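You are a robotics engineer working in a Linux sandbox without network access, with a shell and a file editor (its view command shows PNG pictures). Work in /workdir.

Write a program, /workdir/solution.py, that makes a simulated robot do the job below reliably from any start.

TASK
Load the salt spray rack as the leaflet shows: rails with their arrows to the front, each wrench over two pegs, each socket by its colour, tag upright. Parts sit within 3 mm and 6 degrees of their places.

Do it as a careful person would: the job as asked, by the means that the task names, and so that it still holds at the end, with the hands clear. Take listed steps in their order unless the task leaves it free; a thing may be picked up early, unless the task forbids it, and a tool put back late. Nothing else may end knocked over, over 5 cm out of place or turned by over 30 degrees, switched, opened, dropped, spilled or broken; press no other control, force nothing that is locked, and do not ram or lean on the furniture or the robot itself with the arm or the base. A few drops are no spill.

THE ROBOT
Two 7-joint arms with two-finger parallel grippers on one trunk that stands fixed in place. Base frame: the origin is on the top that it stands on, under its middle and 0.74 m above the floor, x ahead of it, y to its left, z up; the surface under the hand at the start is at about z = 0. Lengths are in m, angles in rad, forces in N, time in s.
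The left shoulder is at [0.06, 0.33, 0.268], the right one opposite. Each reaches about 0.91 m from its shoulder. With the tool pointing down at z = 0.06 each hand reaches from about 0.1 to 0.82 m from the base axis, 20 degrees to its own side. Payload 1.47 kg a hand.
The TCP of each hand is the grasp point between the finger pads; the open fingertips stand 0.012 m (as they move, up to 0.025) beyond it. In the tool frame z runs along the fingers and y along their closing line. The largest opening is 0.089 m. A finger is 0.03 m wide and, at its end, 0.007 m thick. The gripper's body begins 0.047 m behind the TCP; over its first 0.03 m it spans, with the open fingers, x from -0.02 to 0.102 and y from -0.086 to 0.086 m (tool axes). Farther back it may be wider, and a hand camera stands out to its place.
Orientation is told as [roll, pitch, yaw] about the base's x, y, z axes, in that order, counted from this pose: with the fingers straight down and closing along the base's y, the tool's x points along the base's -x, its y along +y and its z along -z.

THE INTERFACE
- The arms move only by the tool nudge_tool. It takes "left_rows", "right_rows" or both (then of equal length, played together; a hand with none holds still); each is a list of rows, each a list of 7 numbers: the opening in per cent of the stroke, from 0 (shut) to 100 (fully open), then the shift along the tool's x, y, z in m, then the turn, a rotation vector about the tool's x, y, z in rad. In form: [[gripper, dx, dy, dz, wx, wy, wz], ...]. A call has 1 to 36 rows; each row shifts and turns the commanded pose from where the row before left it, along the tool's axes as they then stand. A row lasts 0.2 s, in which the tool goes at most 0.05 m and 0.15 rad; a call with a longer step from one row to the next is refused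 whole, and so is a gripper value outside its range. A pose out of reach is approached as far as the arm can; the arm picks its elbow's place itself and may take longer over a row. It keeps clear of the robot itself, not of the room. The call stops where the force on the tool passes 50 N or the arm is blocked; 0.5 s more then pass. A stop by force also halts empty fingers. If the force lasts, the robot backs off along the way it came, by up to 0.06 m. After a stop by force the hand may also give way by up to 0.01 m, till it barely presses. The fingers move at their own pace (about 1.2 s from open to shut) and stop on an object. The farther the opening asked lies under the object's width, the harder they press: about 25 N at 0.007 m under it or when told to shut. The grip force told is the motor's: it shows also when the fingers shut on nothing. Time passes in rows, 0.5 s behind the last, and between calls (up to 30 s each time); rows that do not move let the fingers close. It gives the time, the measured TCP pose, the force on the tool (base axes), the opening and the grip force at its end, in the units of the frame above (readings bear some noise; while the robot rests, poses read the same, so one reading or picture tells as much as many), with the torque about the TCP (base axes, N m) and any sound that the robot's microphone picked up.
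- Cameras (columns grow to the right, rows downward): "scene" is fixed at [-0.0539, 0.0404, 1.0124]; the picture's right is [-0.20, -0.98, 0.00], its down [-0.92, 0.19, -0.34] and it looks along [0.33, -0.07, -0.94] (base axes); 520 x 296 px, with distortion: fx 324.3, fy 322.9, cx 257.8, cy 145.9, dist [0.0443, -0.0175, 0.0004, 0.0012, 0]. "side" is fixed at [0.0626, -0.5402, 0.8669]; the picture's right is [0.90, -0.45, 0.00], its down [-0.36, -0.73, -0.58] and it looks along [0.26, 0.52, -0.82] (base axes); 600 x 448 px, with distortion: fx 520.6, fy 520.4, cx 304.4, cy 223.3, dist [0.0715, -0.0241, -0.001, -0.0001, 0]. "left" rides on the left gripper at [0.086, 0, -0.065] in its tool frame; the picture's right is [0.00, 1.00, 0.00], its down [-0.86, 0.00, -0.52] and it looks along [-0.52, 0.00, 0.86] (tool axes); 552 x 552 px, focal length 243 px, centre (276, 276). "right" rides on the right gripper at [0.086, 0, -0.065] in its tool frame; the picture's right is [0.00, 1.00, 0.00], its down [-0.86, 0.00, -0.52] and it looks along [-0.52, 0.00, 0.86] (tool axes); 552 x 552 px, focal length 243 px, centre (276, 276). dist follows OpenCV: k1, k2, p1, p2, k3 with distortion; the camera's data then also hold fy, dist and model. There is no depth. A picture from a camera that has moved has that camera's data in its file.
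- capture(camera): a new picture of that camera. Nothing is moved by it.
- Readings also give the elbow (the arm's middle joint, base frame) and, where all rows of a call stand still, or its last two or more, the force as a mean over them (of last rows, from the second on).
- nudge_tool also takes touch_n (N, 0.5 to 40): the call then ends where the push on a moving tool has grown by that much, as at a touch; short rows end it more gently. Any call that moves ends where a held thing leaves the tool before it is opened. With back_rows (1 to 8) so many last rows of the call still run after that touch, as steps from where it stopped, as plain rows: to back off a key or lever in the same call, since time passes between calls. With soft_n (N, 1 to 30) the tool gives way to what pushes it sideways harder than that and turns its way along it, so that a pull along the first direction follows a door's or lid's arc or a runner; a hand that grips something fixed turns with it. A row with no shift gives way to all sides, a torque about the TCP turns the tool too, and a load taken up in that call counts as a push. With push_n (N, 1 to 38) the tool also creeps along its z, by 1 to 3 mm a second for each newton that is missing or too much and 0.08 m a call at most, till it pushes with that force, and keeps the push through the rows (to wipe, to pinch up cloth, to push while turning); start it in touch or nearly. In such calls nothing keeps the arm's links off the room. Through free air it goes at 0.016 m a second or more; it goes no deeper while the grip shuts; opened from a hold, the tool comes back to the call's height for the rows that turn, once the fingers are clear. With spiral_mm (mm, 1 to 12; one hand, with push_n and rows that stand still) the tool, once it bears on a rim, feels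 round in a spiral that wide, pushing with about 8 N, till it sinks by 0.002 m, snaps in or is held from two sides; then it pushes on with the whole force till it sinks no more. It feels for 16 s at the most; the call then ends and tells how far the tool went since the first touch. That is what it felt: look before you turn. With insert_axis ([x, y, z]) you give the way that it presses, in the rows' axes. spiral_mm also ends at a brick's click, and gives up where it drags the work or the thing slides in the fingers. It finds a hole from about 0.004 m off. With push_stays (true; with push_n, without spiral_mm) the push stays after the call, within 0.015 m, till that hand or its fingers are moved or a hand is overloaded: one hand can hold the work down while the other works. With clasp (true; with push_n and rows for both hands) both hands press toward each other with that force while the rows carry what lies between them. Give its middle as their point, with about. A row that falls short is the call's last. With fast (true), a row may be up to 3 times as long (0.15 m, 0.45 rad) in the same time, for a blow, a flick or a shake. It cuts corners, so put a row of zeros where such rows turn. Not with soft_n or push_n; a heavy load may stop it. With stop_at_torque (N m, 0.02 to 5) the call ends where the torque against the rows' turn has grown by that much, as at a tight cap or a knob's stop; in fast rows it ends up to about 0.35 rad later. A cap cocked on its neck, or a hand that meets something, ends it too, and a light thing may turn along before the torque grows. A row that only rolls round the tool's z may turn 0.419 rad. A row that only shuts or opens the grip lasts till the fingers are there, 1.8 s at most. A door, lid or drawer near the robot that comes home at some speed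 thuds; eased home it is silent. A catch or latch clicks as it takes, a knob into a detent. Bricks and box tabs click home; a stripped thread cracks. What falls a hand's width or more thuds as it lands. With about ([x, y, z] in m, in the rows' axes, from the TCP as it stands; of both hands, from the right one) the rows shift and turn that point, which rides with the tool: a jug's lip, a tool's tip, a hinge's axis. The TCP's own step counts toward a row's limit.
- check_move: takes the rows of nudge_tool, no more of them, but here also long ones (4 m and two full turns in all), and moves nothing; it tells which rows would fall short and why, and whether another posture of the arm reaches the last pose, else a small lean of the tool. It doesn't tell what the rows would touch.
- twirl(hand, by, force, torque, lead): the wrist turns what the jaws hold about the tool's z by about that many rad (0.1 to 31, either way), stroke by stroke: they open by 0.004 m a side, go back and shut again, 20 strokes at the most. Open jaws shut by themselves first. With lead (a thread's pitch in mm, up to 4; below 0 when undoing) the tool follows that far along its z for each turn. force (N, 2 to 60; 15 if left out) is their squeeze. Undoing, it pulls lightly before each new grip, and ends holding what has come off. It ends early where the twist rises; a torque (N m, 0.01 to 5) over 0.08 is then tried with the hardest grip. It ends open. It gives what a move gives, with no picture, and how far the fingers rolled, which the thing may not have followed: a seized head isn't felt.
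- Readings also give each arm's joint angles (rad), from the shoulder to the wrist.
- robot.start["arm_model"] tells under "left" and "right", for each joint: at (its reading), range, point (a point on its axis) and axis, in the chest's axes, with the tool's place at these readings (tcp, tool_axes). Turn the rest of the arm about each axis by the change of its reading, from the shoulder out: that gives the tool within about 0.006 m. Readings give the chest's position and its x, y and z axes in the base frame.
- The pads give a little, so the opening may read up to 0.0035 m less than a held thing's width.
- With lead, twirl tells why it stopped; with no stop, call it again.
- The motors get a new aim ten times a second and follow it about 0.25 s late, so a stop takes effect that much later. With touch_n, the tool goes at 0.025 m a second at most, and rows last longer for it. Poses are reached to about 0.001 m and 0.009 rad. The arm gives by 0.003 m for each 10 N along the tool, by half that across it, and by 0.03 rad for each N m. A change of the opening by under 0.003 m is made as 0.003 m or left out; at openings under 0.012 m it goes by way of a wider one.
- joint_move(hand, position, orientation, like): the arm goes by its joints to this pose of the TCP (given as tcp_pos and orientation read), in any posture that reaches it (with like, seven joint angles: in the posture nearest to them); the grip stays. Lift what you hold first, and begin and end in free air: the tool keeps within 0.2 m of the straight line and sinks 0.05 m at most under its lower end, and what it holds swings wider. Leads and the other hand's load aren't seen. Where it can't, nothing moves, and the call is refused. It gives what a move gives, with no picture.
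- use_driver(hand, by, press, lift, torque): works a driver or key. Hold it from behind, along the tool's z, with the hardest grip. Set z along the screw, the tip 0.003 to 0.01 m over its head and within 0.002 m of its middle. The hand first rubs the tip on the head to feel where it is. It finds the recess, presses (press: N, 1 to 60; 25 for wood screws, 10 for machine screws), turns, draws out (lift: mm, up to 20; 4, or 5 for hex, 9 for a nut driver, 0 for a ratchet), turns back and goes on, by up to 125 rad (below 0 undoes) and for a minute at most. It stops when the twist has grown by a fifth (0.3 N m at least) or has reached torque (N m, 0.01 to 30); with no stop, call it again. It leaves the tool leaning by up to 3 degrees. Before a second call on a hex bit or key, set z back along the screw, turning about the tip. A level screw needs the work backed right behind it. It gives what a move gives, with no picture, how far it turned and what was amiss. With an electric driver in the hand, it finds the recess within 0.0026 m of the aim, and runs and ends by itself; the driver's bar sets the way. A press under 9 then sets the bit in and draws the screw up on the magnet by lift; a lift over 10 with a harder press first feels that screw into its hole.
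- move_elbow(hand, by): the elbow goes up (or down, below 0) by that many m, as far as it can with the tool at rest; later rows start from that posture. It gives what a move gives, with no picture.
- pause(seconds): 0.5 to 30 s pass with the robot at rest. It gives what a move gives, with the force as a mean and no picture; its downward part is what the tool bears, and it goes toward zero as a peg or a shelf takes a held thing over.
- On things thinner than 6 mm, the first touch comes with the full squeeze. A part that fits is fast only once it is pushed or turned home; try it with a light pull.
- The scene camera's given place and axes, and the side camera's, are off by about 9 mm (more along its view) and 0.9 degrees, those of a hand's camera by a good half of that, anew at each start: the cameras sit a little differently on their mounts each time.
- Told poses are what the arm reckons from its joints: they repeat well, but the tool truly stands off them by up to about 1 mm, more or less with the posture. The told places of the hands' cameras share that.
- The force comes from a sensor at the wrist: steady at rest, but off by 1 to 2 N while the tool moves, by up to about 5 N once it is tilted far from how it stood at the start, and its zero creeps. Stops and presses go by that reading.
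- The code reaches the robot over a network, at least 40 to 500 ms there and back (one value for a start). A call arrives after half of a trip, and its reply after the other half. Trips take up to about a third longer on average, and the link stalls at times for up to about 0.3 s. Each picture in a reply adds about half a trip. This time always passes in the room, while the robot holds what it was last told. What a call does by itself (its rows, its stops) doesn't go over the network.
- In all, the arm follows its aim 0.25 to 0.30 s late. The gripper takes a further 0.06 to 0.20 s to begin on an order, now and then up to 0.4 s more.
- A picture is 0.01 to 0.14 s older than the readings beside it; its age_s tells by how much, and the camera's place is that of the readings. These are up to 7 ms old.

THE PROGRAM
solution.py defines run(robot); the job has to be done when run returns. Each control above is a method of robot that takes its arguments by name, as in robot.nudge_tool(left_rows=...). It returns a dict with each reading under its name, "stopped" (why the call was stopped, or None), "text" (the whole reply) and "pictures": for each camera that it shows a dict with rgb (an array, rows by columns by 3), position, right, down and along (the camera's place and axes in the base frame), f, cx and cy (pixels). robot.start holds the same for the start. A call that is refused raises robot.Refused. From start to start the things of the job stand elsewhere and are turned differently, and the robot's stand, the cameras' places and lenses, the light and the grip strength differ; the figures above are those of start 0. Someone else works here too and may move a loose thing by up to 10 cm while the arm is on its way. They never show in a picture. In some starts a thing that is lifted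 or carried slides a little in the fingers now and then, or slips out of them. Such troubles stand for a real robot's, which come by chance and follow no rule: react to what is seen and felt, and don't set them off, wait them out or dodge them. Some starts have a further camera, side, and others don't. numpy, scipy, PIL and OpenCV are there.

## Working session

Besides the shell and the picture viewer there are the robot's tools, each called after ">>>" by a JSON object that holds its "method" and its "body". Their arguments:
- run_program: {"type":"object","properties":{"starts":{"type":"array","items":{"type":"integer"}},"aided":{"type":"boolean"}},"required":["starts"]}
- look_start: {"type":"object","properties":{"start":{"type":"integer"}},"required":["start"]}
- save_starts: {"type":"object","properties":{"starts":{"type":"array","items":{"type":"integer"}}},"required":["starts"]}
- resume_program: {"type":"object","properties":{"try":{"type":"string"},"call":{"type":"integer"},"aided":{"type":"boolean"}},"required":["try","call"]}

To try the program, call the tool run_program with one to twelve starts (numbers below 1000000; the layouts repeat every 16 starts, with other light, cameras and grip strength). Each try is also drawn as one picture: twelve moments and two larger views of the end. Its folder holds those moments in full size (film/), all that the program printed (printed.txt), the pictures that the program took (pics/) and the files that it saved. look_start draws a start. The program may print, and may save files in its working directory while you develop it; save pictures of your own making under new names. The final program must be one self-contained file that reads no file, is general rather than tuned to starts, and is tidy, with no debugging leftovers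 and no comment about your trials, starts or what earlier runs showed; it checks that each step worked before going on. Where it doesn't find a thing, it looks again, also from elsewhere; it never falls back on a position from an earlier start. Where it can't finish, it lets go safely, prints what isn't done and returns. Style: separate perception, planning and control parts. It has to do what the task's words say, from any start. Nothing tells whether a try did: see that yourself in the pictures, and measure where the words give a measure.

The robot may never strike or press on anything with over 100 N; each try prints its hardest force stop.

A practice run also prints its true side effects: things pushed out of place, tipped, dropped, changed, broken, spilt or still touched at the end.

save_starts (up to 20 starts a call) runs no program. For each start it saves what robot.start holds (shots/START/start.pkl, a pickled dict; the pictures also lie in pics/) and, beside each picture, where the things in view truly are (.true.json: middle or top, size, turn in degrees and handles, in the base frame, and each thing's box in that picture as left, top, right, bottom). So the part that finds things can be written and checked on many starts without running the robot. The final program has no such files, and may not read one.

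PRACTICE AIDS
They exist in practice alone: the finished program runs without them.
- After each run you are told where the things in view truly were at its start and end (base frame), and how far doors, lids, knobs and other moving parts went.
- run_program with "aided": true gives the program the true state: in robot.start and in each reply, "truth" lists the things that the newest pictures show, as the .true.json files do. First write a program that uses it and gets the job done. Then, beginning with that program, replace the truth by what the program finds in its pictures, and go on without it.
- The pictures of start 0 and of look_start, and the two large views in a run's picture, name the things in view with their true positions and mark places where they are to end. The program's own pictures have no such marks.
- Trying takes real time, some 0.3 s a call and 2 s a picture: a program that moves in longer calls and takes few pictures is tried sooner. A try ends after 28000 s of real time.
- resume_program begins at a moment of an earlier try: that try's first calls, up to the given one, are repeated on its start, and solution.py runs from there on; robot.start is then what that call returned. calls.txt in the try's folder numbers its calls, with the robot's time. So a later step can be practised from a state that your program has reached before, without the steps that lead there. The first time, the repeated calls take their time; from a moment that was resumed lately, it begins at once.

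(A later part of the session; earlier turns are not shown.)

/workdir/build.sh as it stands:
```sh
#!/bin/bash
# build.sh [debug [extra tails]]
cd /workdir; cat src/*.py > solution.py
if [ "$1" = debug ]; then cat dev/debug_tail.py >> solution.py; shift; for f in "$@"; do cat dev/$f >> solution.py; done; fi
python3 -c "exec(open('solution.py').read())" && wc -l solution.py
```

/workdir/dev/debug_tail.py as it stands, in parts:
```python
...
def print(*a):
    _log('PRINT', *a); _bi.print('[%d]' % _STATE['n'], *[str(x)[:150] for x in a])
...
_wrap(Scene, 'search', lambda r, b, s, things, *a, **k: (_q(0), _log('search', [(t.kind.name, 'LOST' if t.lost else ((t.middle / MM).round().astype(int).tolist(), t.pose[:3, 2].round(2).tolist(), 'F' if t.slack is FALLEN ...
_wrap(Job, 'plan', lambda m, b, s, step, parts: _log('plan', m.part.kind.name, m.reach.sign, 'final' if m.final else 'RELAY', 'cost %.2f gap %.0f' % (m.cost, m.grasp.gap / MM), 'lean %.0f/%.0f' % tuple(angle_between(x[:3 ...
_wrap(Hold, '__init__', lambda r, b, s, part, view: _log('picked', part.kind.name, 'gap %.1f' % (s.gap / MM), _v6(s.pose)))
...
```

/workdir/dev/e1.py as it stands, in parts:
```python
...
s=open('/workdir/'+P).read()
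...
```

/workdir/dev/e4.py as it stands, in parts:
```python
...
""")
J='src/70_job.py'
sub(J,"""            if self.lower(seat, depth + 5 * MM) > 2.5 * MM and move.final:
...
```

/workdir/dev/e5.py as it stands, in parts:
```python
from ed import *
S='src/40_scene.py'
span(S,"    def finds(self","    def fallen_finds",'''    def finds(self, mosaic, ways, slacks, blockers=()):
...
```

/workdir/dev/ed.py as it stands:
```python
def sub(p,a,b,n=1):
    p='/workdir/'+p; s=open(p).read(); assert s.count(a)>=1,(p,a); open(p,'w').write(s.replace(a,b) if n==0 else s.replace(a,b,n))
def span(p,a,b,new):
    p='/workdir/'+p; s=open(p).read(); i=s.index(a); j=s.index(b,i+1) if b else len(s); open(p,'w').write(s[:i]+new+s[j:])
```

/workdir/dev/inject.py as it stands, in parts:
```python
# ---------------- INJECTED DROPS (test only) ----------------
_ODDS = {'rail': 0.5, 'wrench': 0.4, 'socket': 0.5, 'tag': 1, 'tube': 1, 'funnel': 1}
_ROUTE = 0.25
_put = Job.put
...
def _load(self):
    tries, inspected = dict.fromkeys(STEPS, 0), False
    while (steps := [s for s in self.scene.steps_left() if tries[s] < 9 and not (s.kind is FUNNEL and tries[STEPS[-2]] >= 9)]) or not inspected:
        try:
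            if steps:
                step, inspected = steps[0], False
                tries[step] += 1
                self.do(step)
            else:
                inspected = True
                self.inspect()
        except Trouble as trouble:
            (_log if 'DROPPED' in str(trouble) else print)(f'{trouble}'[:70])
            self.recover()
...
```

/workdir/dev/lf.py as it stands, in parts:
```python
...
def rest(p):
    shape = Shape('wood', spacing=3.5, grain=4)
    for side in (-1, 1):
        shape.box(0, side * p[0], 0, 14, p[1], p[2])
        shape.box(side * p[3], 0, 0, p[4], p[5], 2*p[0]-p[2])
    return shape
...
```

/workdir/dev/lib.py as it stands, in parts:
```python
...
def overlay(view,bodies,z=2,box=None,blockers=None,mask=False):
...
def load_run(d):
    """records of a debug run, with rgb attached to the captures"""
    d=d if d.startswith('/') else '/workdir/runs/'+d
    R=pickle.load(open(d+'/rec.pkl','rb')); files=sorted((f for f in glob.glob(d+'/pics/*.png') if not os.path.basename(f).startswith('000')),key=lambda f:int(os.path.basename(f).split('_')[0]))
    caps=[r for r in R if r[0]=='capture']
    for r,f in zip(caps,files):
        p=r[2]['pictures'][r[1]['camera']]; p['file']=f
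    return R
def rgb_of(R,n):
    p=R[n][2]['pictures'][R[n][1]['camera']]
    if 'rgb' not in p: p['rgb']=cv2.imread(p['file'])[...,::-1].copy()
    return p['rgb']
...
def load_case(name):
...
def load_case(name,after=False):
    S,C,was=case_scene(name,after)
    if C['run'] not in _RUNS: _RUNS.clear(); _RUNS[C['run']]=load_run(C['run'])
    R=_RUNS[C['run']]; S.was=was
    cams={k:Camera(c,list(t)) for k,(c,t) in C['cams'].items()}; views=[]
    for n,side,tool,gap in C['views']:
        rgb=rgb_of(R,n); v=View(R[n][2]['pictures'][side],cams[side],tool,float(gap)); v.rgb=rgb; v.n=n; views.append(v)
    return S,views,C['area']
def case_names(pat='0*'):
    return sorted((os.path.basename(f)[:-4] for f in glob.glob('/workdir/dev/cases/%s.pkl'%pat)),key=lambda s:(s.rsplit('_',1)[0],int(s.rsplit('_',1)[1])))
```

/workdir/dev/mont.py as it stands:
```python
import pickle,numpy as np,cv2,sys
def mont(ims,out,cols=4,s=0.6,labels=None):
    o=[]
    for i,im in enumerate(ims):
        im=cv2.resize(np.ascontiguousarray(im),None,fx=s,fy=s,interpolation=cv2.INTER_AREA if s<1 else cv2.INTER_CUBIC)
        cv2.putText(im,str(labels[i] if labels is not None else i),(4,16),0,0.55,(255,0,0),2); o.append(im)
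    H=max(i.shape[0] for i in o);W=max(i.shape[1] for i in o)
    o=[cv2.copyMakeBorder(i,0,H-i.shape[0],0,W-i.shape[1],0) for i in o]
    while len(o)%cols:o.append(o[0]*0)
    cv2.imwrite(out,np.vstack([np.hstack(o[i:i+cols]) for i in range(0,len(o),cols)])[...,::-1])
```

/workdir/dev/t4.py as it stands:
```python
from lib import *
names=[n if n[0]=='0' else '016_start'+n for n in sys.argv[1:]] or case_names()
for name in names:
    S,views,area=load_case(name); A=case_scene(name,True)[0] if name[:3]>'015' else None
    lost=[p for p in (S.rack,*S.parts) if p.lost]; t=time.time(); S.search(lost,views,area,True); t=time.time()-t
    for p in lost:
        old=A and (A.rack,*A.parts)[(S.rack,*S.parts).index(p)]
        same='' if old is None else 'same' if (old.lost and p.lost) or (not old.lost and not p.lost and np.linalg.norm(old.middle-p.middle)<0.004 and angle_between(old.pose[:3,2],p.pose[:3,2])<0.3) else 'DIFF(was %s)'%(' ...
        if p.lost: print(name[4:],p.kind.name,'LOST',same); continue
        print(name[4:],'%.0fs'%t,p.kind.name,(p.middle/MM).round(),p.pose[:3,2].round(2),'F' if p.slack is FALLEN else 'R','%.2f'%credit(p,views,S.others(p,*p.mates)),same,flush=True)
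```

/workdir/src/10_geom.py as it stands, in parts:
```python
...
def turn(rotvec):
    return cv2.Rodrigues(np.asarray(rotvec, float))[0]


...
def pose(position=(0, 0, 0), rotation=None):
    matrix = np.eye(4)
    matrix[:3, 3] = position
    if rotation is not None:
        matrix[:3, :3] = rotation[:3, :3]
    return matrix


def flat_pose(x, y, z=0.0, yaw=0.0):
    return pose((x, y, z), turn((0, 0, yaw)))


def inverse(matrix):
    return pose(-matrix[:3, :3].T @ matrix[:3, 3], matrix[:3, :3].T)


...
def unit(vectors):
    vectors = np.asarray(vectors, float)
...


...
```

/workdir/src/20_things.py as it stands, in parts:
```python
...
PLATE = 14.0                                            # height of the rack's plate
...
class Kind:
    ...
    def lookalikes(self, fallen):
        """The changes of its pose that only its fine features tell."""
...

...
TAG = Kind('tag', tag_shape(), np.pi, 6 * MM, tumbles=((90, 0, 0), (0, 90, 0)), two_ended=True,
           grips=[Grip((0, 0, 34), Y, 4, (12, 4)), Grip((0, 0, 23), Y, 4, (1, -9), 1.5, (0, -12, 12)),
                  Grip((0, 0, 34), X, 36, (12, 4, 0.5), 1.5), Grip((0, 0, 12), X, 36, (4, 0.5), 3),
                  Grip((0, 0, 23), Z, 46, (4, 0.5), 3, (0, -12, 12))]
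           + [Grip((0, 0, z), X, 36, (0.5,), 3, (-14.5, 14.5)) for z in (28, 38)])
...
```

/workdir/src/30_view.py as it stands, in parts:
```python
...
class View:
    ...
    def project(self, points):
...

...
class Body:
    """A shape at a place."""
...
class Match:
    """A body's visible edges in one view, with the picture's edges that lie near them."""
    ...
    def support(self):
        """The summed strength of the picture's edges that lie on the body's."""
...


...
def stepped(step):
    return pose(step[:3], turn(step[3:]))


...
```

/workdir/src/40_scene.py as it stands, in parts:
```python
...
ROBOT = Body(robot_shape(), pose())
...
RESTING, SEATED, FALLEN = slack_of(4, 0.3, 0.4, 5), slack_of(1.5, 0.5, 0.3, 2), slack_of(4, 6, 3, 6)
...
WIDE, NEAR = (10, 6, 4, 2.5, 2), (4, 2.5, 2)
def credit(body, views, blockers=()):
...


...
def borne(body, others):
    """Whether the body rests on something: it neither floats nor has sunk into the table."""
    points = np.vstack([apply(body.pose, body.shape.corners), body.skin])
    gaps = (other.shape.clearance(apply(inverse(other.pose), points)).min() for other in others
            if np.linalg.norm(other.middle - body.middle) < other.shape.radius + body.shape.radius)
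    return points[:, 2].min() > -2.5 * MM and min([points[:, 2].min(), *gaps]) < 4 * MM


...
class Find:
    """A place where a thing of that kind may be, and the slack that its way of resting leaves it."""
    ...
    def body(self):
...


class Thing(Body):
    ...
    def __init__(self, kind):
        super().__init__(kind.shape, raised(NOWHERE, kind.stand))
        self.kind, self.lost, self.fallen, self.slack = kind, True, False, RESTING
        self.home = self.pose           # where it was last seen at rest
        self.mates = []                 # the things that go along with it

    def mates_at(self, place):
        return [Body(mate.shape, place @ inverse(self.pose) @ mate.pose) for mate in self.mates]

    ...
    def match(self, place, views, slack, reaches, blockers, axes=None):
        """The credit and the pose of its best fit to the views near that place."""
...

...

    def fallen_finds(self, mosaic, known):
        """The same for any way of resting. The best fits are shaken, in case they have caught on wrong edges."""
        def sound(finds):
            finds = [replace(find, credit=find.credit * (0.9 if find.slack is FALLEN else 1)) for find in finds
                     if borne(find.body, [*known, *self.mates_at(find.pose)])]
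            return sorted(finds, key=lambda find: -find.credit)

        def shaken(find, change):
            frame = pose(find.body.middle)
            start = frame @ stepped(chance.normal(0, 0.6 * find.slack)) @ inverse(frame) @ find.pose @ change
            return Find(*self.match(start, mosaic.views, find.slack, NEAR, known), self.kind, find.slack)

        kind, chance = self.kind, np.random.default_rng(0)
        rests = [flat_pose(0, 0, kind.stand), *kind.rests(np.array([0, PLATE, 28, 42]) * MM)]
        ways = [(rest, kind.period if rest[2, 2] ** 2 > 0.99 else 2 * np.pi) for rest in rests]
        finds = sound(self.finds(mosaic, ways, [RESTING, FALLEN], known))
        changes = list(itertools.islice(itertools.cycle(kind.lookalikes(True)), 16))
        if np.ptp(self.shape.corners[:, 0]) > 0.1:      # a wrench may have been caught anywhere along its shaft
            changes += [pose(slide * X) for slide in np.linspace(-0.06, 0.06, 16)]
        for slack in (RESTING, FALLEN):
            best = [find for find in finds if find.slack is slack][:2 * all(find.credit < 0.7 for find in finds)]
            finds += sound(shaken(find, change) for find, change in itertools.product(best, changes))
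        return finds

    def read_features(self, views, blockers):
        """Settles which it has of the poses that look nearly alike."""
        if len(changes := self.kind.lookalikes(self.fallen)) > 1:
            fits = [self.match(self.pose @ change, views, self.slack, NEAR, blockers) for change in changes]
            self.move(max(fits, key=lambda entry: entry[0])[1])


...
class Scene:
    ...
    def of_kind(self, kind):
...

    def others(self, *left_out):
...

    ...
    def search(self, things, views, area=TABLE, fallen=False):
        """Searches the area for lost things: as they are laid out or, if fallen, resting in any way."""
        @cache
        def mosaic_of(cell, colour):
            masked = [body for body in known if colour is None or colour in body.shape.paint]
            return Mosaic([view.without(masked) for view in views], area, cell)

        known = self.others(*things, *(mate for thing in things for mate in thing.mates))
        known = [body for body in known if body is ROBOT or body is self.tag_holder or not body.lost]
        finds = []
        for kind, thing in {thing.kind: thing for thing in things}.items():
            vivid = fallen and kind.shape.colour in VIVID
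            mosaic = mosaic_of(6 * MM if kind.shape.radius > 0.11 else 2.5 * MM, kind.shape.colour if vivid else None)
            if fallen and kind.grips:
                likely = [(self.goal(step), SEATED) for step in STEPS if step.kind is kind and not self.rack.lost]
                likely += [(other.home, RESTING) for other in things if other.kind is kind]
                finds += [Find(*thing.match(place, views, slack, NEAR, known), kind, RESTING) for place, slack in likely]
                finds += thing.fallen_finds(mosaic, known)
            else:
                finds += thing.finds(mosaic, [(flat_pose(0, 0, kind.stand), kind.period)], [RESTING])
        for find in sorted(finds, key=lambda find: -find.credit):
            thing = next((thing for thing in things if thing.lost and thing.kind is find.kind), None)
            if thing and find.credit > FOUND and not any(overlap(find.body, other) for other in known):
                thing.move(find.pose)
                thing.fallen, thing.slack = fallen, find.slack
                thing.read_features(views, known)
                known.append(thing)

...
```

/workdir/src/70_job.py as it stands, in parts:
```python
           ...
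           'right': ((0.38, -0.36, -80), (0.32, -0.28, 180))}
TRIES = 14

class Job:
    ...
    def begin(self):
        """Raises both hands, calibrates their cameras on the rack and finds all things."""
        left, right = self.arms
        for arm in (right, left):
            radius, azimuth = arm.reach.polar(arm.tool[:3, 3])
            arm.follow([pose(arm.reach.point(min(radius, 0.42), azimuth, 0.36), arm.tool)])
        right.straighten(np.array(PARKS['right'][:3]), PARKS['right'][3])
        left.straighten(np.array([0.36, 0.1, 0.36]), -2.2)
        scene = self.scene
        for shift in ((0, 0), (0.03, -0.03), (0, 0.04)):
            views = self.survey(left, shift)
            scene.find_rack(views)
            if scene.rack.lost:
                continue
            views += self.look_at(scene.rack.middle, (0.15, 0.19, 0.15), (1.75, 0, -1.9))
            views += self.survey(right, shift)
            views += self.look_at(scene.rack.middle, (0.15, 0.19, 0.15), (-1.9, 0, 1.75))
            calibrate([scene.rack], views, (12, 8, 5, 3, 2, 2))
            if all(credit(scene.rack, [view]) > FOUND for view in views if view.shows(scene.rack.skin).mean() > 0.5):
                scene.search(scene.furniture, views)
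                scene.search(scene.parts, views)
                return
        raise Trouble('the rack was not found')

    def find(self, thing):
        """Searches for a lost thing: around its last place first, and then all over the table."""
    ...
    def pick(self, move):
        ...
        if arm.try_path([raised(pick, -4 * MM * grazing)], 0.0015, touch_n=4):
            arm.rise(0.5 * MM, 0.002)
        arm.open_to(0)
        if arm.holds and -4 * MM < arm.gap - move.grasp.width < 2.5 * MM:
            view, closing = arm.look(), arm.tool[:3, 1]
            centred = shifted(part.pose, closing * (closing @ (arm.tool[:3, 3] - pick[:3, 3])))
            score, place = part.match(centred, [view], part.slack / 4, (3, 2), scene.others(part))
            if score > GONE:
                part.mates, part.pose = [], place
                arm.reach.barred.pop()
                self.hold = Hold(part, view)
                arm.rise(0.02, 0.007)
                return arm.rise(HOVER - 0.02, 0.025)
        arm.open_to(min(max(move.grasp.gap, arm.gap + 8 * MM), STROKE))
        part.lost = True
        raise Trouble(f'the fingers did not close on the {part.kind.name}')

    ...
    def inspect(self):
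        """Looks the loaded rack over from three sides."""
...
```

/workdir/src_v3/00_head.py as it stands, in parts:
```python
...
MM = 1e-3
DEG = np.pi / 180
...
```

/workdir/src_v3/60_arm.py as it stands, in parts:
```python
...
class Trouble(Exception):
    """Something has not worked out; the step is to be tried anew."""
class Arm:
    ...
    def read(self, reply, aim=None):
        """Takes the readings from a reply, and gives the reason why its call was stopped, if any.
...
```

```bash
cd /workdir/dev && python3 - <<'E'
from ed import *
span('src/40_scene.py',"    def fallen_finds","    def read_features",'''    def fallen_finds(self, mosaic, known):
        """The same for any way of resting. The best fits are shaken, in case they have caught on wrong edges."""
        def sound(finds):
            finds = [replace(find, credit=find.credit * (0.9 if find.slack is FALLEN else 1)) for find in finds
                     if borne(find.body, [*known, *self.mates_at(find.pose)])]
            return sorted(finds, key=lambda find: -find.credit)

        def shaken(find):
            middle, long = pose(find.body.middle), np.ptp(self.shape.corners[:, 0]) > 0.1
            for share, change in zip(np.linspace(-1, 1, 14), itertools.cycle(kind.lookalikes(True))):
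                jolt = middle @ stepped(chance.normal(0, 0.6 * find.slack)) @ inverse(middle) @ find.pose @ change
                slid = find.pose @ pose(0.055 * share * X)
                spun = middle @ flat_pose(0, 0, 0, 2.7 * share) @ inverse(middle) @ find.pose
                for start, reaches in ((jolt, NEAR), (slid if long else spun, WIDE[1:])):
                    yield Find(*self.match(start, mosaic.views, find.slack, reaches, known), kind, find.slack)

        kind, chance = self.kind, np.random.default_rng(0)
        rests = [flat_pose(0, 0, kind.stand), *kind.rests(np.array([0, PLATE, 28, 42]) * MM)]
        ways = [(rest, kind.period if rest[2, 2] ** 2 > 0.99 else 2 * np.pi) for rest in rests]
        finds = sound(self.finds(mosaic, ways, [RESTING, FALLEN], known))
        for slack, upright in itertools.product((RESTING, FALLEN), (False, True)):
            alike = [find for find in finds if find.slack is slack and (abs(find.pose[2, 2]) > 0.8) == upright]
            if alike and finds[0].credit < 0.7:
                finds = sound([*shaken(alike[0])]) + finds
                finds.sort(key=lambda find: -find.credit)
        return finds

''')
sub('src/40_scene.py',"return points[:, 2].min() > -2.5 * MM and","return points[:, 2].min() > -4.5 * MM and")
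E
(OMP_NUM_THREADS=1 python3 t4.py $(python3 -c "
from lib import *
print(*[n for n in case_names() if n[:3]=='012' or n[9:11] in ('36','45')])") > o1.txt 2>&1 &
OMP_NUM_THREADS=1 python3 t4.py $(python3 -c "
from lib import *
print(*[n for n in case_names() if n[:3]=='016' and n[9:11] in ('40','41','42') and int(n[12:])<600])") > o2.txt 2>&1; wait); cat o1.txt o2.txt | grep -v " same" | cut -c6-
```

```text
Still running in the background as job /tmp/bash_jobs.1000/52c1960d2f7c (pid 28495).
```

```bash
cd /workdir/dev; cat o1.txt o2.txt | grep -v " same" | cut -c6-; cat o1.txt o2.txt | grep LOST | cut -c6-; cat o1.txt o2.txt | wc -l
```

```text
0_69 14s rail [342. 200.  18.] [ 0.   -0.01  1.  ] R 0.86 
0_162 9s gold wrench [229.  -5.  41.] [-0.   -0.01  1.  ] R 0.74 
0_375 7s tag [349.  -8.  16.] [-0.02  1.   -0.  ] R 0.79 
1_207 4s silver socket [138. 143.  19.] [-0.01 -0.01  1.  ] R 0.71 
1_224 10s silver socket [164. 186.  10.] [0.96 0.26 0.1 ] F 0.53 
1_233 8s silver socket [164. 185.  13.] [ 0.95  0.31 -0.  ] R 0.59 
21_252 2s blue socket [457. -36.  13.] [ 0.38 -0.93  0.02] R 0.72 
21_315 2s tag [135. -77.  37.] [ 0.   -0.01 -1.  ] R 0.56 
21_352 2s tag [131. -76.  37.] [-0.   -0.01 -1.  ] R 0.54 
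21_384 2s tag [134. -76.  37.] [ 0.01 -0.01 -1.  ] R 0.54 
3_118 14s gold wrench [ 307. -336.   19.] [ 0.06 -0.27  0.96] F 0.65 
36_248 14s silver wrench [324.  -8.  40.] [-0.1   0.96  0.24] F 0.41 DIFF(was lost)
36_265 37s silver wrench [305. -11.  48.] [-0.1   0.99 -0.08] F 0.57 DIFF(was lost)
36_272 15s silver wrench [305. -10.  49.] [-0.1   1.    0.02] R 0.54 DIFF(was lost)
36_289 36s silver wrench [320.  42.  10.] [ 0.1  -0.99  0.01] R 0.43 DIFF(was lost)
36_296 16s silver wrench [304. -12.  54.] [ 0.1  -0.99 -0.01] R 0.43 DIFF(was lost)
36_313 40s silver wrench [772. 406.  11.] [0.68 0.05 0.74] F 0.50 DIFF(was lost)
36_320 17s silver wrench [306. -10.  49.] [-0.1   1.    0.01] R 0.53 DIFF(was lost)
36_337 45s silver wrench [766. 410.  21.] [ 0.66 -0.01  0.75] F 0.52 DIFF(was lost)
36_344 16s silver wrench [306.  -9.  48.] [ 0.09 -0.98 -0.16] F 0.51 DIFF(was lost)
36_361 42s silver wrench [306. -12.  51.] [-0.08  1.    0.03] F 0.48 DIFF(was lost)
36_368 18s silver wrench [307.  42.  17.] [-0.09  1.   -0.02] R 0.41 DIFF(was lost)
36_385 41s silver wrench [294.  39.   8.] [ 0.1  -0.99  0.03] R 0.42 DIFF(was [ 530. -228.   19.])
36_392 15s silver wrench [ 359. -197.   17.] [ 0.08 -0.92 -0.39] F 0.52 DIFF(was lost)
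36_409 42s silver wrench [305. -12.  52.] [-0.08  1.    0.  ] R 0.45 DIFF(was [ 530. -226.   20.])
36_736 46s silver wrench [293. -11.  51.] [ 0.09 -0.91 -0.4 ] F 0.42 DIFF(was lost)
36_760 39s silver wrench [306. -10.  48.] [-0.1   1.    0.02] R 0.59 DIFF(was [ 533. -224.   20.])
40_256 11s silver socket [287. 175.  10.] [0.02 1.   0.01] R 0.60 DIFF(was lost)
40_273 16s silver socket [287. 176.  12.] [-0.    1.    0.01] R 0.59 DIFF(was [ 509. -254.   26.])
40_281 silver socket LOST DIFF(was [ 490. -119.   43.])
40_305 16s silver socket [287. 176.  12.] [0.01 1.   0.01] R 0.59 DIFF(was [ 510. -255.   13.])
40_313 silver socket LOST DIFF(was [479. -45.  25.])
40_325 silver socket LOST DIFF(was [514. -17.  40.])
41_518 8s funnel [172. 328.  17.] [-0.54  0.71  0.45] F 0.70 DIFF(was lost)
41_535 24s funnel [173. 328.  18.] [-0.54  0.71  0.46] R 0.67 DIFF(was lost)
42_565 54s silver wrench [204.  90.  31.] [ 0.1  -0.12  0.99] F 0.57 DIFF(was [202.  90.  25.])
36_743 silver wrench LOST same
40_281 silver socket LOST DIFF(was [ 490. -119.   43.])
40_288 silver socket LOST same
40_313 silver socket LOST DIFF(was [479. -45.  25.])
40_325 silver socket LOST DIFF(was [514. -17.  40.])
112
```

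```bash
cd /workdir/dev; cat > q.py <<'E'
from lib import *
import re
def across(b,views,bl):
    ax=np.ptp(b.shape.corners,axis=0).argmax(); tot=np.array([0,4.0])
    for v in views:
        m=Match(b,v,2,bl)
        if m.size:
            m.weight=m.weight*(np.abs(m.tangents[:,ax])<0.9); tot+=m.support(),m.weight.sum()
    return tot[0]/tot[1]
for line in open('o1.txt').readlines()+open('o2.txt').readlines():
    m=re.match(r'(\S+) \d+s ([a-z ]+) \[(.*?)\] \[(.*?)\] (.) ([\d.]+)',line)
    if not m or not ('wrench' in m[2] or 'rail' in m[2]): continue
    name=('016_' if os.path.exists('cases/016_%s.pkl'%m[1]) else '012_')+m[1]
    if 'silver' not in m[2] and float(m[6])>0.62: continue
    S,views,area=load_case(name); p=[t for t in S.parts if t.kind.name==m[2] and t.lost][0]; bl=[b for b in S.others(p) if b is ROBOT or not b.lost]
    c=np.array(m[3].split(),float)*MM; z=unit(np.array(m[4].split(),float)); best=None
    e=unit(np.cross(z,Z if abs(z[2])<0.9 else Y))
    C=[]
    for a in np.arange(0,360,6 if abs(z[2])>0.9 else 180)*DEG:
        x=turn(z*a)@e; R_=np.c_[x,np.cross(z,x),z]; T=pose(c-R_@p.shape.middle,R_); C.append((credit(Body(p.shape,T),views[:6],bl),T))
    cr,T=max((p.match(T,views,FALLEN,WIDE[1:],bl) for _,T in sorted(C,key=lambda e:-e[0])[:3]),key=lambda e:e[0]); b=Body(p.shape,T)
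    print(m[1][5:],m[2][:3],(b.middle/MM).round(),m[6],'%.2f across %.2f'%(cr,across(b,views,bl)))
E
OMP_NUM_THREADS=1 python3 q.py
```

```text
36_248 sil [324.  -8.  41.] 0.41 0.37 across 0.27
36_265 sil [305. -11.  48.] 0.57 0.57 across 0.41
36_272 sil [306. -10.  49.] 0.54 0.55 across 0.49
36_289 sil [316.  41.   5.] 0.43 0.46 across 0.33
36_296 sil [306. -11.  48.] 0.43 0.55 across 0.50
36_313 sil [773. 407.  11.] 0.50 0.50 across 0.49
36_320 sil [306. -10.  49.] 0.53 0.53 across 0.50
36_337 sil [769. 412.  18.] 0.52 0.51 across 0.35
36_344 sil [306.  -9.  49.] 0.51 0.53 across 0.46
36_361 sil [306. -10.  48.] 0.48 0.58 across 0.47
36_368 sil [309.  41.  13.] 0.41 0.42 across 0.34
36_385 sil [296.  36.   2.] 0.42 0.42 across 0.18
36_392 sil [ 361. -196.   16.] 0.52 0.44 across 0.29
36_409 sil [305. -10.  48.] 0.45 0.54 across 0.42
36_736 sil [290.  -9.  50.] 0.42 0.36 across 0.25
36_760 sil [306. -10.  48.] 0.59 0.59 across 0.46
45_257 sil [ 347. -371.   12.] 0.63 0.62 across 0.67
40_212 sil [ 343. -334.   16.] 0.68 0.68 across 0.72
42_565 sil [204.  90.  31.] 0.57 0.60 across 0.66
```

```bash
cd /workdir/dev; python3 - <<'E'
from ed import *
sub('src/40_scene.py','''        self.mates = []                 # the things that go along with it
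''','''        self.mates = []                 # the things that go along with it
        self.leads = []                 # where searches have put it since it was last in the hand
''')
sub('src/40_scene.py','''            finds = [replace(find, credit=find.credit * (0.9 if find.slack is FALLEN else 1)) for find in finds
                     if borne(find.body, [*known, *self.mates_at(find.pose)])]
''','''            finds = [replace(find, credit=find.credit * trust(find)) for find in finds
                     if borne(find.body, [*known, *self.mates_at(find.pose)])]
''')
sub('src/40_scene.py','''        def sound(finds):''','''        def trust(find):
            letdowns = sum(np.linalg.norm(find.body.middle - lead) < 0.02 for lead in self.leads)
            return (0.9 if find.slack is FALLEN else 1) * 0.87 ** min(letdowns, 3)

        def sound(finds):''')
sub('src/40_scene.py','''                thing.fallen, thing.slack = fallen, find.slack
''','''                thing.fallen, thing.slack = fallen, find.slack
                thing.leads += [thing.middle] * fallen
''')
sub('src/70_job.py',"part.mates, part.pose = [], place","part.mates, part.leads, part.pose = [], [], place")
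sub('src/70_job.py','''                scene.search(scene.parts, views)
                return
        raise Trouble('the rack was not found')''','''                if not any(thing.lost for thing in scene.furniture) or shift is SHIFTS[-1]:
                    return scene.search(scene.parts, views)
        raise Trouble('the rack was not found')''')
sub('src/70_job.py',"for shift in ((0, 0), (0.03, -0.03), (0, 0.04)):","for shift in SHIFTS:")
sub('src/70_job.py',"TRIES = 14","SHIFTS = ((0, 0), (0.03, -0.03), (0, 0.04))             # of the survey, if it has to be done again\nTRIES = 14")
sub('src/70_job.py',"scene.search(scene.furniture, views)","scene.search([thing for thing in scene.furniture if thing.lost], views)")
E
cat > q.py <<'E'
from lib import *
ims=[]
for name in ('012_start21_315','012_start21_352'):
    S,views,area=load_case(name); p=S.of_kind(TAG)[0]; S.search([p],views,area,True); bl=S.others(p)
    print([round(p.match(p.pose@c,views,p.slack,NEAR,bl)[0],2) for c in TAG.lookalikes(True)],p.pose[:3,2])
    ims+=[cv2.resize(overlay(v,[],5,tuple(np.r_[v.project(p.middle)-32,v.project(p.middle)+32].astype(int)),bl),(200,200)) for v in views[:3]]
mont(ims,'/workdir/v/a.png',6,1)
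E
OMP_NUM_THREADS=1 python3 q.py
```

```text
[np.float64(0.56), np.float64(0.55)] [ 0.002 -0.014 -1.   ]
[np.float64(0.55), np.float64(0.53)] [-0.002 -0.011 -1.   ]
```

View /workdir/v/a.png

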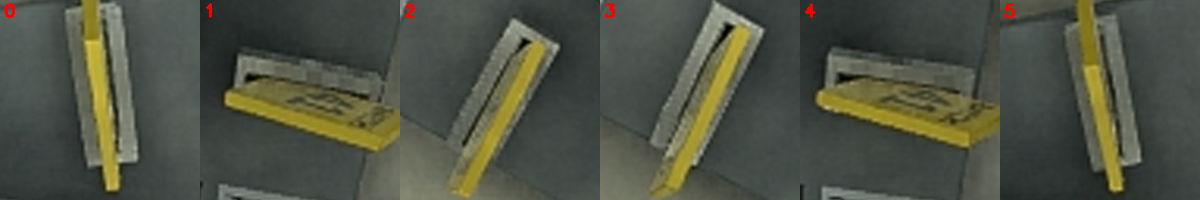

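```bash
cd /workdir && python3 - <<'E'
s=open('dev/inject.py').read()
s=s.replace("_ODDS = {'rail': 0.5, 'wrench': 0.4, 'socket': 0.5, 'tag': 1, 'tube': 1, 'funnel': 1}","_ODDS = {'rail': 1, 'wrench': 1, 'socket': 1, 'tag': 1, 'tube': 1, 'funnel': 1}\n_SKIP = ('wrench', 'left rail', 'gold', 'blue')")
s=s.replace("_ROUTE = 0.25","_ROUTE = 0.1")
s=s.replace("if tries[s] < 9 and","if tries[s] < 9 and not any(w in s.name for w in _SKIP) and")
s=s.replace("inspected = True\n                self.inspect()","inspected = True\n                if not _SKIP: self.inspect()")
open('dev/inject2.py','w').write(s)
s=open('dev/debug_tail.py').read()
s=s.replace("'final' if m.final else 'RELAY',","'final' if m.final else 'RELAY' if m.grasp.width else 'DRAG', 'w%.0f' % (m.grasp.width / MM),")
open('dev/debug_tail.py','w').write(s)
E
./build.sh debug inject2.py
```

```text
2014 solution.py
```

>>> {"method": "run_program", "body": {"starts": [54,55,56,57,58]}}

```text
start 54: the program ran to its end; ended at 1005 s after 391 calls; force stops 0; side effects: none; picture: runs/018_start54/film.png
truly, at the start (base frame, m): rack base middle [0.415, 0.002, 0.017], turned -97.0 degrees; peg rail middle [0.483, 0.187, 0.018], turned -88.0 degrees; peg rail middle [0.408, 0.245, 0.018], turned -76.0 degrees; silver ring wrench middle [0.378, -0.284, 0.017], turned -6.0 degrees; silver test socket middle [0.215, 0.203, 0.019], turned -169.0 degrees; black ring wrench middle [0.387, -0.204, 0.017], turned -6.0 degrees; black test socket middle [0.246, 0.089, 0.019], turned -74.0 degrees; gold ring wrench middle [0.374, -0.323, 0.017], turned -6.0 degrees; gold test socket middle [0.282, 0.2, 0.019], turned -88.0 degrees; blue ring wrench middle [0.383, -0.244, 0.017], turned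 -6.0 degrees; blue test socket middle [0.286, 0.256, 0.019], turned -76.0 degrees; collector tube middle [0.113, 0.016, 0.038], turned -98.0 degrees; fog funnel middle [0.435, 0.335, 0.023], turned 79.0 degrees; batch tag middle [0.52, 0.261, 0.029], turned -67.0 degrees; tag holder middle [0.52, 0.261, 0.009], turned -67.0 degrees; funnel holder middle [0.36, 0.315, 0.012], turned -90.0 degrees
truly, at the end (base frame, m): rack base middle [0.415, 0.002, 0.017], turned -97.0 degrees; peg rail middle [0.575, 0.425, 0.018], turned -90.0 degrees; peg rail middle [0.371, -0.068, 0.032], turned -81.0 degrees; silver ring wrench middle [0.378, -0.284, 0.017], turned -6.0 degrees; silver test socket middle [0.551, 0.178, 0.012], turned 143.0 degrees; black ring wrench middle [0.387, -0.204, 0.017], turned -6.0 degrees; black test socket middle [0.508, 0.055, 0.033], turned -89.0 degrees; gold ring wrench middle [0.374, -0.323, 0.017], turned -6.0 degrees; gold test socket middle [0.282, 0.2, 0.019], turned -88.0 degrees; blue ring wrench middle [0.383, -0.244, 0.017], turned -6.0 degrees; blue test socket middle [0.286, 0.256, 0.019], turned -76.0 degrees; collector tube middle [0.104, 0.019, 0.038], turned -105.0 degrees; fog funnel middle [0.435, 0.335, 0.023], turned 79.0 degrees; batch tag middle [0.448, 0.112, 0.037], turned -97.0 degrees; stem thermometer middle [0.337, -0.45, 0.069], turned -90.0 degrees; air pipe middle [0.395, -0.45, 0.077], turned -90.0 degrees
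[93] the part has slipped out of the left hand
[183] the part has slipped out of the left hand
[317] the tube is no longer where it was
[353] the tube is no longer where it was
[375] the tube is no longer where it was
[389] the tube is no longer where it was
[391] Not done: left rail, blue wrench, gold wrench, black wrench, silver wrench, silver socket, gold socket, blue socket, tube, funnel

start 55: the program ran to its end; ended at 1424 s after 560 calls; force stops 0; side effects: none; picture: runs/018_start55/film.png
truly, at the start (base frame, m): rack base middle [0.342, 0.012, 0.017], turned 175.0 degrees; peg rail middle [0.459, 0.191, 0.018], turned -86.0 degrees; peg rail middle [0.45, 0.24, 0.018], turned -90.0 degrees; silver ring wrench middle [0.295, -0.264, 0.017], turned -10.0 degrees; silver test socket middle [0.211, 0.197, 0.019], turned 123.0 degrees; black ring wrench middle [0.31, -0.186, 0.017], turned -10.0 degrees; black test socket middle [0.345, 0.196, 0.019], turned -98.0 degrees; gold ring wrench middle [0.288, -0.304, 0.017], turned -10.0 degrees; gold test socket middle [0.274, 0.213, 0.019], turned -60.0 degrees; blue ring wrench middle [0.303, -0.225, 0.017], turned -10.0 degrees; blue test socket middle [0.343, 0.252, 0.019], turned -87.0 degrees; collector tube middle [0.547, 0.415, 0.038], turned 129.0 degrees; fog funnel middle [0.55, 0.309, 0.023], turned -11.0 degrees; batch tag middle [0.464, 0.343, 0.029], turned -91.0 degrees; wrench rest middle [0.299, -0.245, 0.007], turned -100.0 degrees; funnel holder middle [0.36, 0.315, 0.012], turned -90.0 degrees
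truly, at the end (base frame, m): rack base middle [0.342, 0.012, 0.017], turned 175.0 degrees; peg rail middle [0.451, 0.193, 0.011], turned 68.0 degrees; peg rail middle [0.271, 0.054, 0.032], turned -169.0 degrees; silver ring wrench middle [0.295, -0.264, 0.017], turned -10.0 degrees; silver test socket middle [0.447, -0.083, 0.033], turned 61.0 degrees; black ring wrench middle [0.31, -0.186, 0.017], turned -10.0 degrees; black test socket middle [0.398, -0.08, 0.033], turned -57.0 degrees; gold ring wrench middle [0.288, -0.304, 0.017], turned -10.0 degrees; gold test socket middle [0.274, 0.213, 0.019], turned -60.0 degrees; blue ring wrench middle [0.303, -0.225, 0.017], turned -10.0 degrees; blue test socket middle [0.343, 0.252, 0.019], turned -87.0 degrees; collector tube middle [0.238, -0.058, 0.052], turned 109.0 degrees; fog funnel middle [0.501, 0.077, 0.027], turned -52.0 degrees; batch tag middle [0.452, -0.019, 0.037], turned 174.0 degrees; stem thermometer middle [0.337, -0.45, 0.069], turned -90.0 degrees; air pipe middle [0.395, -0.45, 0.077], turned -90.0 degrees
[373] the funnel was not found
[560] Not done: left rail, blue wrench, gold wrench, black wrench, silver wrench, gold socket, blue socket, funnel

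start 56: the program ran to its end; ended at 854 s after 396 calls; force stops 0; side effects: none; picture: runs/018_start56/film.png
truly, at the start (base frame, m): rack base middle [0.325, -0.05, 0.017], turned -90.0 degrees; peg rail middle [0.4, 0.135, 0.018], turned -90.0 degrees; peg rail middle [0.431, 0.185, 0.018], turned -92.0 degrees; silver ring wrench middle [0.346, -0.334, 0.017], turned -23.0 degrees; silver test socket middle [0.173, 0.165, 0.019], turned -84.0 degrees; black ring wrench middle [0.377, -0.26, 0.017], turned -23.0 degrees; black test socket middle [0.284, 0.144, 0.019], turned -113.0 degrees; gold ring wrench middle [0.33, -0.371, 0.017], turned -23.0 degrees; gold test socket middle [0.227, 0.171, 0.019], turned -84.0 degrees; blue ring wrench middle [0.362, -0.297, 0.017], turned -23.0 degrees; blue test socket middle [0.27, 0.205, 0.019], turned -86.0 degrees; collector tube middle [0.051, 0.192, 0.038], turned 39.0 degrees; fog funnel middle [0.188, 0.296, 0.023], turned 120.0 degrees; batch tag middle [0.46, 0.297, 0.029], turned -112.0 degrees; leaflet middle [0.59, -0.061, 0.133], turned -88.0 degrees; stem thermometer middle [0.287, -0.5, 0.069], turned -90.0 degrees
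truly, at the end (base frame, m): rack base middle [0.325, -0.05, 0.017], turned -90.0 degrees; peg rail middle [0.29, -0.125, 0.032], turned -74.0 degrees; peg rail middle [0.431, 0.185, 0.018], turned -92.0 degrees; silver ring wrench middle [0.346, -0.334, 0.017], turned -23.0 degrees; silver test socket middle [0.409, 0.062, 0.033], turned -30.0 degrees; black ring wrench middle [0.377, -0.26, 0.017], turned -23.0 degrees; black test socket middle [0.41, 0.015, 0.033], turned -143.0 degrees; gold ring wrench middle [0.33, -0.371, 0.017], turned -23.0 degrees; gold test socket middle [0.227, 0.171, 0.019], turned -84.0 degrees; blue ring wrench middle [0.362, -0.297, 0.017], turned -23.0 degrees; blue test socket middle [0.27, 0.205, 0.019], turned -86.0 degrees; collector tube middle [0.403, -0.148, 0.052], turned -49.0 degrees; fog funnel middle [0.404, -0.147, 0.096], turned -105.0 degrees; batch tag middle [0.345, 0.063, 0.037], turned 90.0 degrees; stem thermometer middle [0.287, -0.5, 0.069], turned -90.0 degrees; air pipe middle [0.345, -0.5, 0.077], turned -90.0 degrees
[396] Not done: left rail, blue wrench, gold wrench, black wrench, silver wrench, gold socket, blue socket

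start 57: the program ran to its end; ended at 807 s after 352 calls; force stops 0; side effects: none; picture: runs/018_start57/film.png
truly, at the start (base frame, m): rack base middle [0.265, -0.042, 0.017], turned -93.0 degrees; peg rail middle [0.384, 0.147, 0.018], turned -88.0 degrees; peg rail middle [0.399, 0.2, 0.018], turned -86.0 degrees; silver ring wrench middle [0.262, -0.318, 0.017], turned -3.0 degrees; silver test socket middle [0.099, 0.062, 0.019], turned -99.0 degrees; black ring wrench middle [0.267, -0.238, 0.017], turned -3.0 degrees; black test socket middle [0.282, 0.147, 0.019], turned -106.0 degrees; gold ring wrench middle [0.26, -0.358, 0.017], turned -3.0 degrees; gold test socket middle [0.188, 0.163, 0.019], turned -61.0 degrees; blue ring wrench middle [0.265, -0.278, 0.017], turned -3.0 degrees; blue test socket middle [0.29, 0.198, 0.019], turned 179.0 degrees; collector tube middle [0.322, 0.374, 0.038], turned 95.0 degrees; fog funnel middle [0.195, 0.292, 0.023], turned 133.0 degrees; batch tag middle [0.378, 0.302, 0.029], turned -82.0 degrees; immersion heater middle [0.403, -0.5, 0.08], turned -90.0 degrees; air pipe middle [0.345, -0.5, 0.077], turned -90.0 degrees
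truly, at the end (base frame, m): rack base middle [0.266, -0.041, 0.017], turned -93.0 degrees; peg rail middle [0.384, 0.147, 0.018], turned -88.0 degrees; peg rail middle [0.225, -0.114, 0.032], turned -77.0 degrees; silver ring wrench middle [0.262, -0.318, 0.017], turned -3.0 degrees; silver test socket middle [0.356, 0.066, 0.033], turned 27.0 degrees; black ring wrench middle [0.267, -0.238, 0.017], turned -3.0 degrees; black test socket middle [0.353, 0.018, 0.033], turned 34.0 degrees; gold ring wrench middle [0.26, -0.358, 0.017], turned -3.0 degrees; gold test socket middle [0.188, 0.163, 0.019], turned -61.0 degrees; blue ring wrench middle [0.265, -0.278, 0.017], turned -3.0 degrees; blue test socket middle [0.29, 0.198, 0.019], turned 179.0 degrees; collector tube middle [0.339, -0.144, 0.052], turned 48.0 degrees; fog funnel middle [0.339, -0.143, 0.096], turned 164.0 degrees; batch tag middle [0.291, 0.07, 0.037], turned 87.0 degrees; stem thermometer middle [0.287, -0.5, 0.069], turned -90.0 degrees; air pipe middle [0.345, -0.5, 0.077], turned -90.0 degrees
[352] Not done: left rail, blue wrench, gold wrench, black wrench, silver wrench, gold socket, blue socket

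start 58: the program ran to its end; ended at 1207 s after 486 calls; force stops 0; side effects: none; picture: runs/018_start58/film.png
truly, at the start (base frame, m): rack base middle [0.293, 0.09, 0.017], turned -90.0 degrees; peg rail middle [0.4, 0.291, 0.018], turned -99.0 degrees; peg rail middle [0.471, 0.346, 0.018], turned -85.0 degrees; silver ring wrench middle [0.321, -0.183, 0.017], turned 8.0 degrees; silver test socket middle [0.139, 0.235, 0.019], turned 122.0 degrees; black ring wrench middle [0.311, -0.103, 0.017], turned 8.0 degrees; black test socket middle [0.285, 0.291, 0.019], turned -73.0 degrees; gold ring wrench middle [0.327, -0.222, 0.017], turned 8.0 degrees; gold test socket middle [0.222, 0.302, 0.019], turned 34.0 degrees; blue ring wrench middle [0.316, -0.143, 0.017], turned 8.0 degrees; blue test socket middle [0.265, 0.357, 0.019], turned -89.0 degrees; collector tube middle [0.338, 0.51, 0.038], turned 160.0 degrees; fog funnel middle [0.155, 0.467, 0.023], turned -14.0 degrees; batch tag middle [0.452, 0.43, 0.029], turned -92.0 degrees; leaflet middle [0.584, 0.081, 0.133], turned -90.0 degrees; tag holder middle [0.452, 0.43, 0.009], turned -92.0 degrees
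truly, at the end (base frame, m): rack base middle [0.293, 0.09, 0.017], turned -90.0 degrees; peg rail middle [0.376, 0.325, 0.018], turned -90.0 degrees; peg rail middle [0.257, 0.016, 0.032], turned -74.0 degrees; silver ring wrench middle [0.321, -0.183, 0.017], turned 8.0 degrees; silver test socket middle [0.213, 0.3, 0.012], turned 140.0 degrees; black ring wrench middle [0.311, -0.103, 0.017], turned 8.0 degrees; black test socket middle [0.379, 0.153, 0.033], turned -91.0 degrees; gold ring wrench middle [0.327, -0.222, 0.017], turned 8.0 degrees; gold test socket middle [0.552, 0.375, 0.019], turned 0.0 degrees; blue ring wrench middle [0.316, -0.143, 0.017], turned 8.0 degrees; blue test socket middle [0.265, 0.357, 0.019], turned -89.0 degrees; collector tube middle [0.37, -0.009, 0.052], turned 50.0 degrees; fog funnel middle [0.371, -0.009, 0.096], turned -14.0 degrees; batch tag middle [0.314, 0.204, 0.037], turned 90.0 degrees; stem thermometer middle [0.287, -0.35, 0.069], turned -90.0 degrees; air pipe middle [0.345, -0.35, 0.077], turned -90.0 degrees
[69] the part has slipped out of the left hand
[244] the part has slipped out of the left hand
[335] the part has slipped out of the left hand
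[486] Not done: left rail, blue wrench, gold wrench, black wrench, silver wrench, silver socket, gold socket, blue socket
```

```bash
cd /workdir && cat > dev/story.sh <<'E'
#!/bin/bash
# story.sh run [from to] : the drops and what came of them
grep -hE "DROP |search|PRINT|let go|plan |picked|Trace|Error" /workdir/runs/$1/log.txt | sed -E 's/^\[([0-9]+) [0-9.]+\]/\1/; s/np.float64//g; s/ +/ /g; s/, /,/g; s/ tw .*//; s/(picked [a-z ]+ gap [0-9.]+).*/\1/; s/search //; s/[()'"'"']//g; s/-0\.0([],])/0\1/g; s/0\.0([],])/0\1/g; s/ gap [0-9]+ lean/ L/; s/ cost//; s/(let go [a-z ]+)\[.*/\1OK/' | awk -v a=${2:-0} -v b=${3:-99999} '
$1<a||$1>b{next}
/ plan /{p=$0; sub(/^[0-9]+ plan [a-z ]+/,"",p); next}
/picked/{printf "%s | %s\n",$0,p; next}
/PRINT/{print substr($0,1,70) " | " p; next}
{print substr($0,1,150)}'
E
dev/story.sh 018_start54 40; echo; dev/story.sh 018_start55 300
```

```text
44 picked rail gap 22.1 | 
47 DROP right rail route [483. 188. 116.]
60 [rail,[478,180,18],[0,0,1.0],R,0.84]
71 picked rail gap 22.1 | 1 final w22 0.99 L 1/0
82 let go rail OK
91 picked silver socket gap 23.7 | 1 final w25 0.79 L 15/15
93 PRINT the part has slipped out of the left hand | 1 final w25 0.79 L 15/15
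103 [silver socket,[252,231,12],[0.93,0.36,0.01],R,0.58]
124 picked silver socket gap 25.3 | 1 final w25 12.73 L 31/60
127 DROP silver socket lift 95 [259. 239. 129.]
139 [silver socket,[399,256,11],[-0.89,-0.45,-0.02],R,0.46]
152 picked silver socket gap 23.7 | -1 final w25 8.73 L 46/45
163 let go silver socket LOST
170 [silver socket,[513,107,31],[0.01,0,-1.0],R,0.57]
181 picked silver socket gap 23.7 | 1 RELAY w25 4.89 L 0/0
183 PRINT the part has slipped out of the left hand | 1 RELAY w25 4.89 L 0/0
193 [silver socket,[557,177,12],[0.52,0.81,0.26],F,0.47]
213 picked rail gap 22.1 | 1 RELAY w22 0.92 L 1/0
224 let go rail OK
233 picked black socket gap 24.8 | 1 final w25 0.31 L 0/0
236 DROP black socket lift 97 [245. 89. 140.]
248 [black socket,[241,91,20],[0,-0.01,1.0],R,0.75]
257 picked black socket gap 24.8 | 1 final w25 0.22 L 0/0
268 let go black socket OK
277 picked tag gap 4.0 | 1 final w4 0.29 L 0/0
280 DROP tag route [483. 168. 137.]
292 [tag,[481,166,23],[0,0,1.0],R,0.77]
301 picked tag gap 4.0 | 1 final w4 0.44 L 0/0
312 let go tag OK
317 PRINT the tube is no longer where it was | 1 final w30 0.19 L 0/0
324 [tube,[113,17,37],[0,0,1.0],R,0.91]
333 picked tube gap 28.8 | 1 final w30 0.27 L 0/0
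336 DROP tube lift 93 [113. 17. 164.]
348 [tube,[103,20,38],[0,0,1.0],R,0.91]
353 PRINT the tube is no longer where it was | 1 final w30 0.22 L 0/0
360 [tube,[103,20,37],[0,0,1.0],R,0.81]
375 PRINT the tube is no longer where it was | 1 final w30 0.36 L 0/0
382 [tube,[103,20,38],[0,0,1.0],R,0.89]
389 PRINT the tube is no longer where it was | 1 final w30 0.38 L 0/0
391 PRINT Not done: left rail,blue wrench,gold wrench,black wrench,sil | 1 final w30 0.38 L 0/0

310 [tube,[545,417,38],[0,0,1.0],R,0.86]
319 picked tube gap 29.1 | 1 final w30 0.18 L 0/0
330 let go tube OK
341 picked funnel gap 54.9 | 1 final w56 0.13 L 0/0
344 DROP funnel route [440. 74. 168.]
356 [funnel,LOST]
373 [funnel,LOST]
373 PRINT the funnel was not found | 1 final w56 0.13 L 0/0
380 [funnel,LOST]
397 [funnel,[389,-573,26],[0,-0.73,0.68],F,0.61]
407 [funnel,LOST]
424 [funnel,[388,-572,26],[0,-0.73,0.69],R,0.42]
434 [funnel,LOST]
451 [funnel,[387,-573,26],[0,-0.73,0.68],R,0.55]
461 [funnel,LOST]
478 [funnel,[388,-573,26],[0,-0.73,0.69],R,0.55]
488 [funnel,LOST]
505 [funnel,[387,-571,26],[-0.02,-0.72,0.69],R,0.37]
515 [funnel,LOST]
532 [funnel,[388,-573,26],[0,-0.72,0.69],R,0.51]
542 [funnel,LOST]
559 [funnel,[502,77,26],[0.99,0.07,0.08],F,0.66]
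560 PRINT Not done: left rail,blue wrench,gold wrench,black wrench,sil | -1 final w56 2.18 L 16/30
```

```bash
cd /workdir && dev/story.sh 018_start58 90 350; sed -n '/^\[31[3-7] /p;/^\[35[0-3] /p' runs/018_start54/log.txt | grep match | cut -c1-120; cd dev; python3 - <<'E'
from lib import *
R=load_run('018_start54'); caps=[n for n,r in enumerate(R) if r[0]=='capture']
ns=[n for n in caps if 140<n<152]+[n for n in caps if 313<n<=317]; ims=[cv2.resize(rgb_of(R,n)[150:430,136:416],(330,330),interpolation=cv2.INTER_CUBIC) for n in ns]
R=load_run('018_start55'); caps=[n for n,r in enumerate(R) if r[0]=='capture']; ms=[n for n in caps if 344<n<=356]
ims+=[cv2.resize(rgb_of(R,n),(330,330),interpolation=cv2.INTER_AREA) for n in ms]
mont(ims,'/workdir/v/a.png',4,1,ns+ms)
E
```

```text
99 let go rail OK
110 picked silver socket gap 23.5 | 1 final w25 1.92 L 30/30
113 DROP silver socket lift 70 [144. 232. 111.]
125 [silver socket,[204,278,8],[-0.89,-0.45,0.06],F,0.57]
137 picked gold socket gap 24.9 | 1 RELAY w25 2.04 L 30/30
148 let go gold socket OK
161 [silver socket,[212,300,12],[-0.76,-0.65,0.02],R,0.6]
185 picked black socket gap 24.9 | 1 RELAY w25 0.48 L 15/15
196 let go black socket OK
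209 [silver socket,[212,300,12],[-0.76,-0.65,0.04],R,0.65]
234 [silver socket,[211,300,11],[-0.76,-0.65,0.05],R,0.65]
243 picked black socket gap 24.9 | 1 final w25 0.39 L 0/0
244 PRINT the part has slipped out of the left hand | 1 final w25 0.39 L 0/0
254 [black socket,[427,324,19],[0,0,1.0],R,0.71]
263 picked black socket gap 24.9 | 1 final w25 0.23 L 0/0
266 DROP black socket lift 44 [426. 323. 87.]
278 [black socket,[426,324,19],[0,0,1.0],R,0.72]
289 picked black socket gap 25.5 | 1 final w25 0.23 L 0/0
300 let go black socket OK
309 picked tag gap 4.0 | 1 final w4 0.32 L 0/0
312 DROP tag lift 106 [451. 430. 158.]
324 [tag,[459,258,1],[-0.99,0.16,0],R,0.8]
333 picked rail gap 22.0 | 1 RELAY w22 1.97 L 0/0
335 PRINT the part has slipped out of the left hand | 1 RELAY w22 1.97 L 0/0
345 [rail,[388,249,18],[0.01,0.02,1.0],R,0.8]
[315 823.0]    match tube 0.38 3 [ 0.11  0.45 -0.09  0.15 -0.04 -0.28]
[315 823.0]    match tube 0.38 5 [ 0.11  0.45 -0.09  0.15 -0.04 -0.28]
[317 827.2]    match tube 0.26 3 [ 0.03 -0.14 -0.2   0.11 -0.02 -0.2 ]
[317 827.2]    match tube 0.26 5 [ 0.03 -0.14 -0.19  0.11 -0.02 -0.2 ]
[351 904.9]    match tube 0.37 3 [-0.18  0.03  0.11  0.09  0.16 -0.02]
[351 904.9]    match tube 0.37 5 [-0.18  0.03  0.11  0.09  0.16 -0.02]
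[351 904.9]    match tube 0.37 3 [ 0.02 -0.    0.09  0.02  0.05 -0.  ]
[351 904.9]    match tube 0.22 3 [ 0.09 -0.03  0.22  0.02  0.12  0.05]
[353 909.2]    match tube 0.17 3 [ 0.28 -0.13 -0.05  0.02  0.05 -0.  ]
[353 909.2]    match tube 0.16 5 [ 0.28 -0.13 -0.06  0.03  0.04 -0.01]
```

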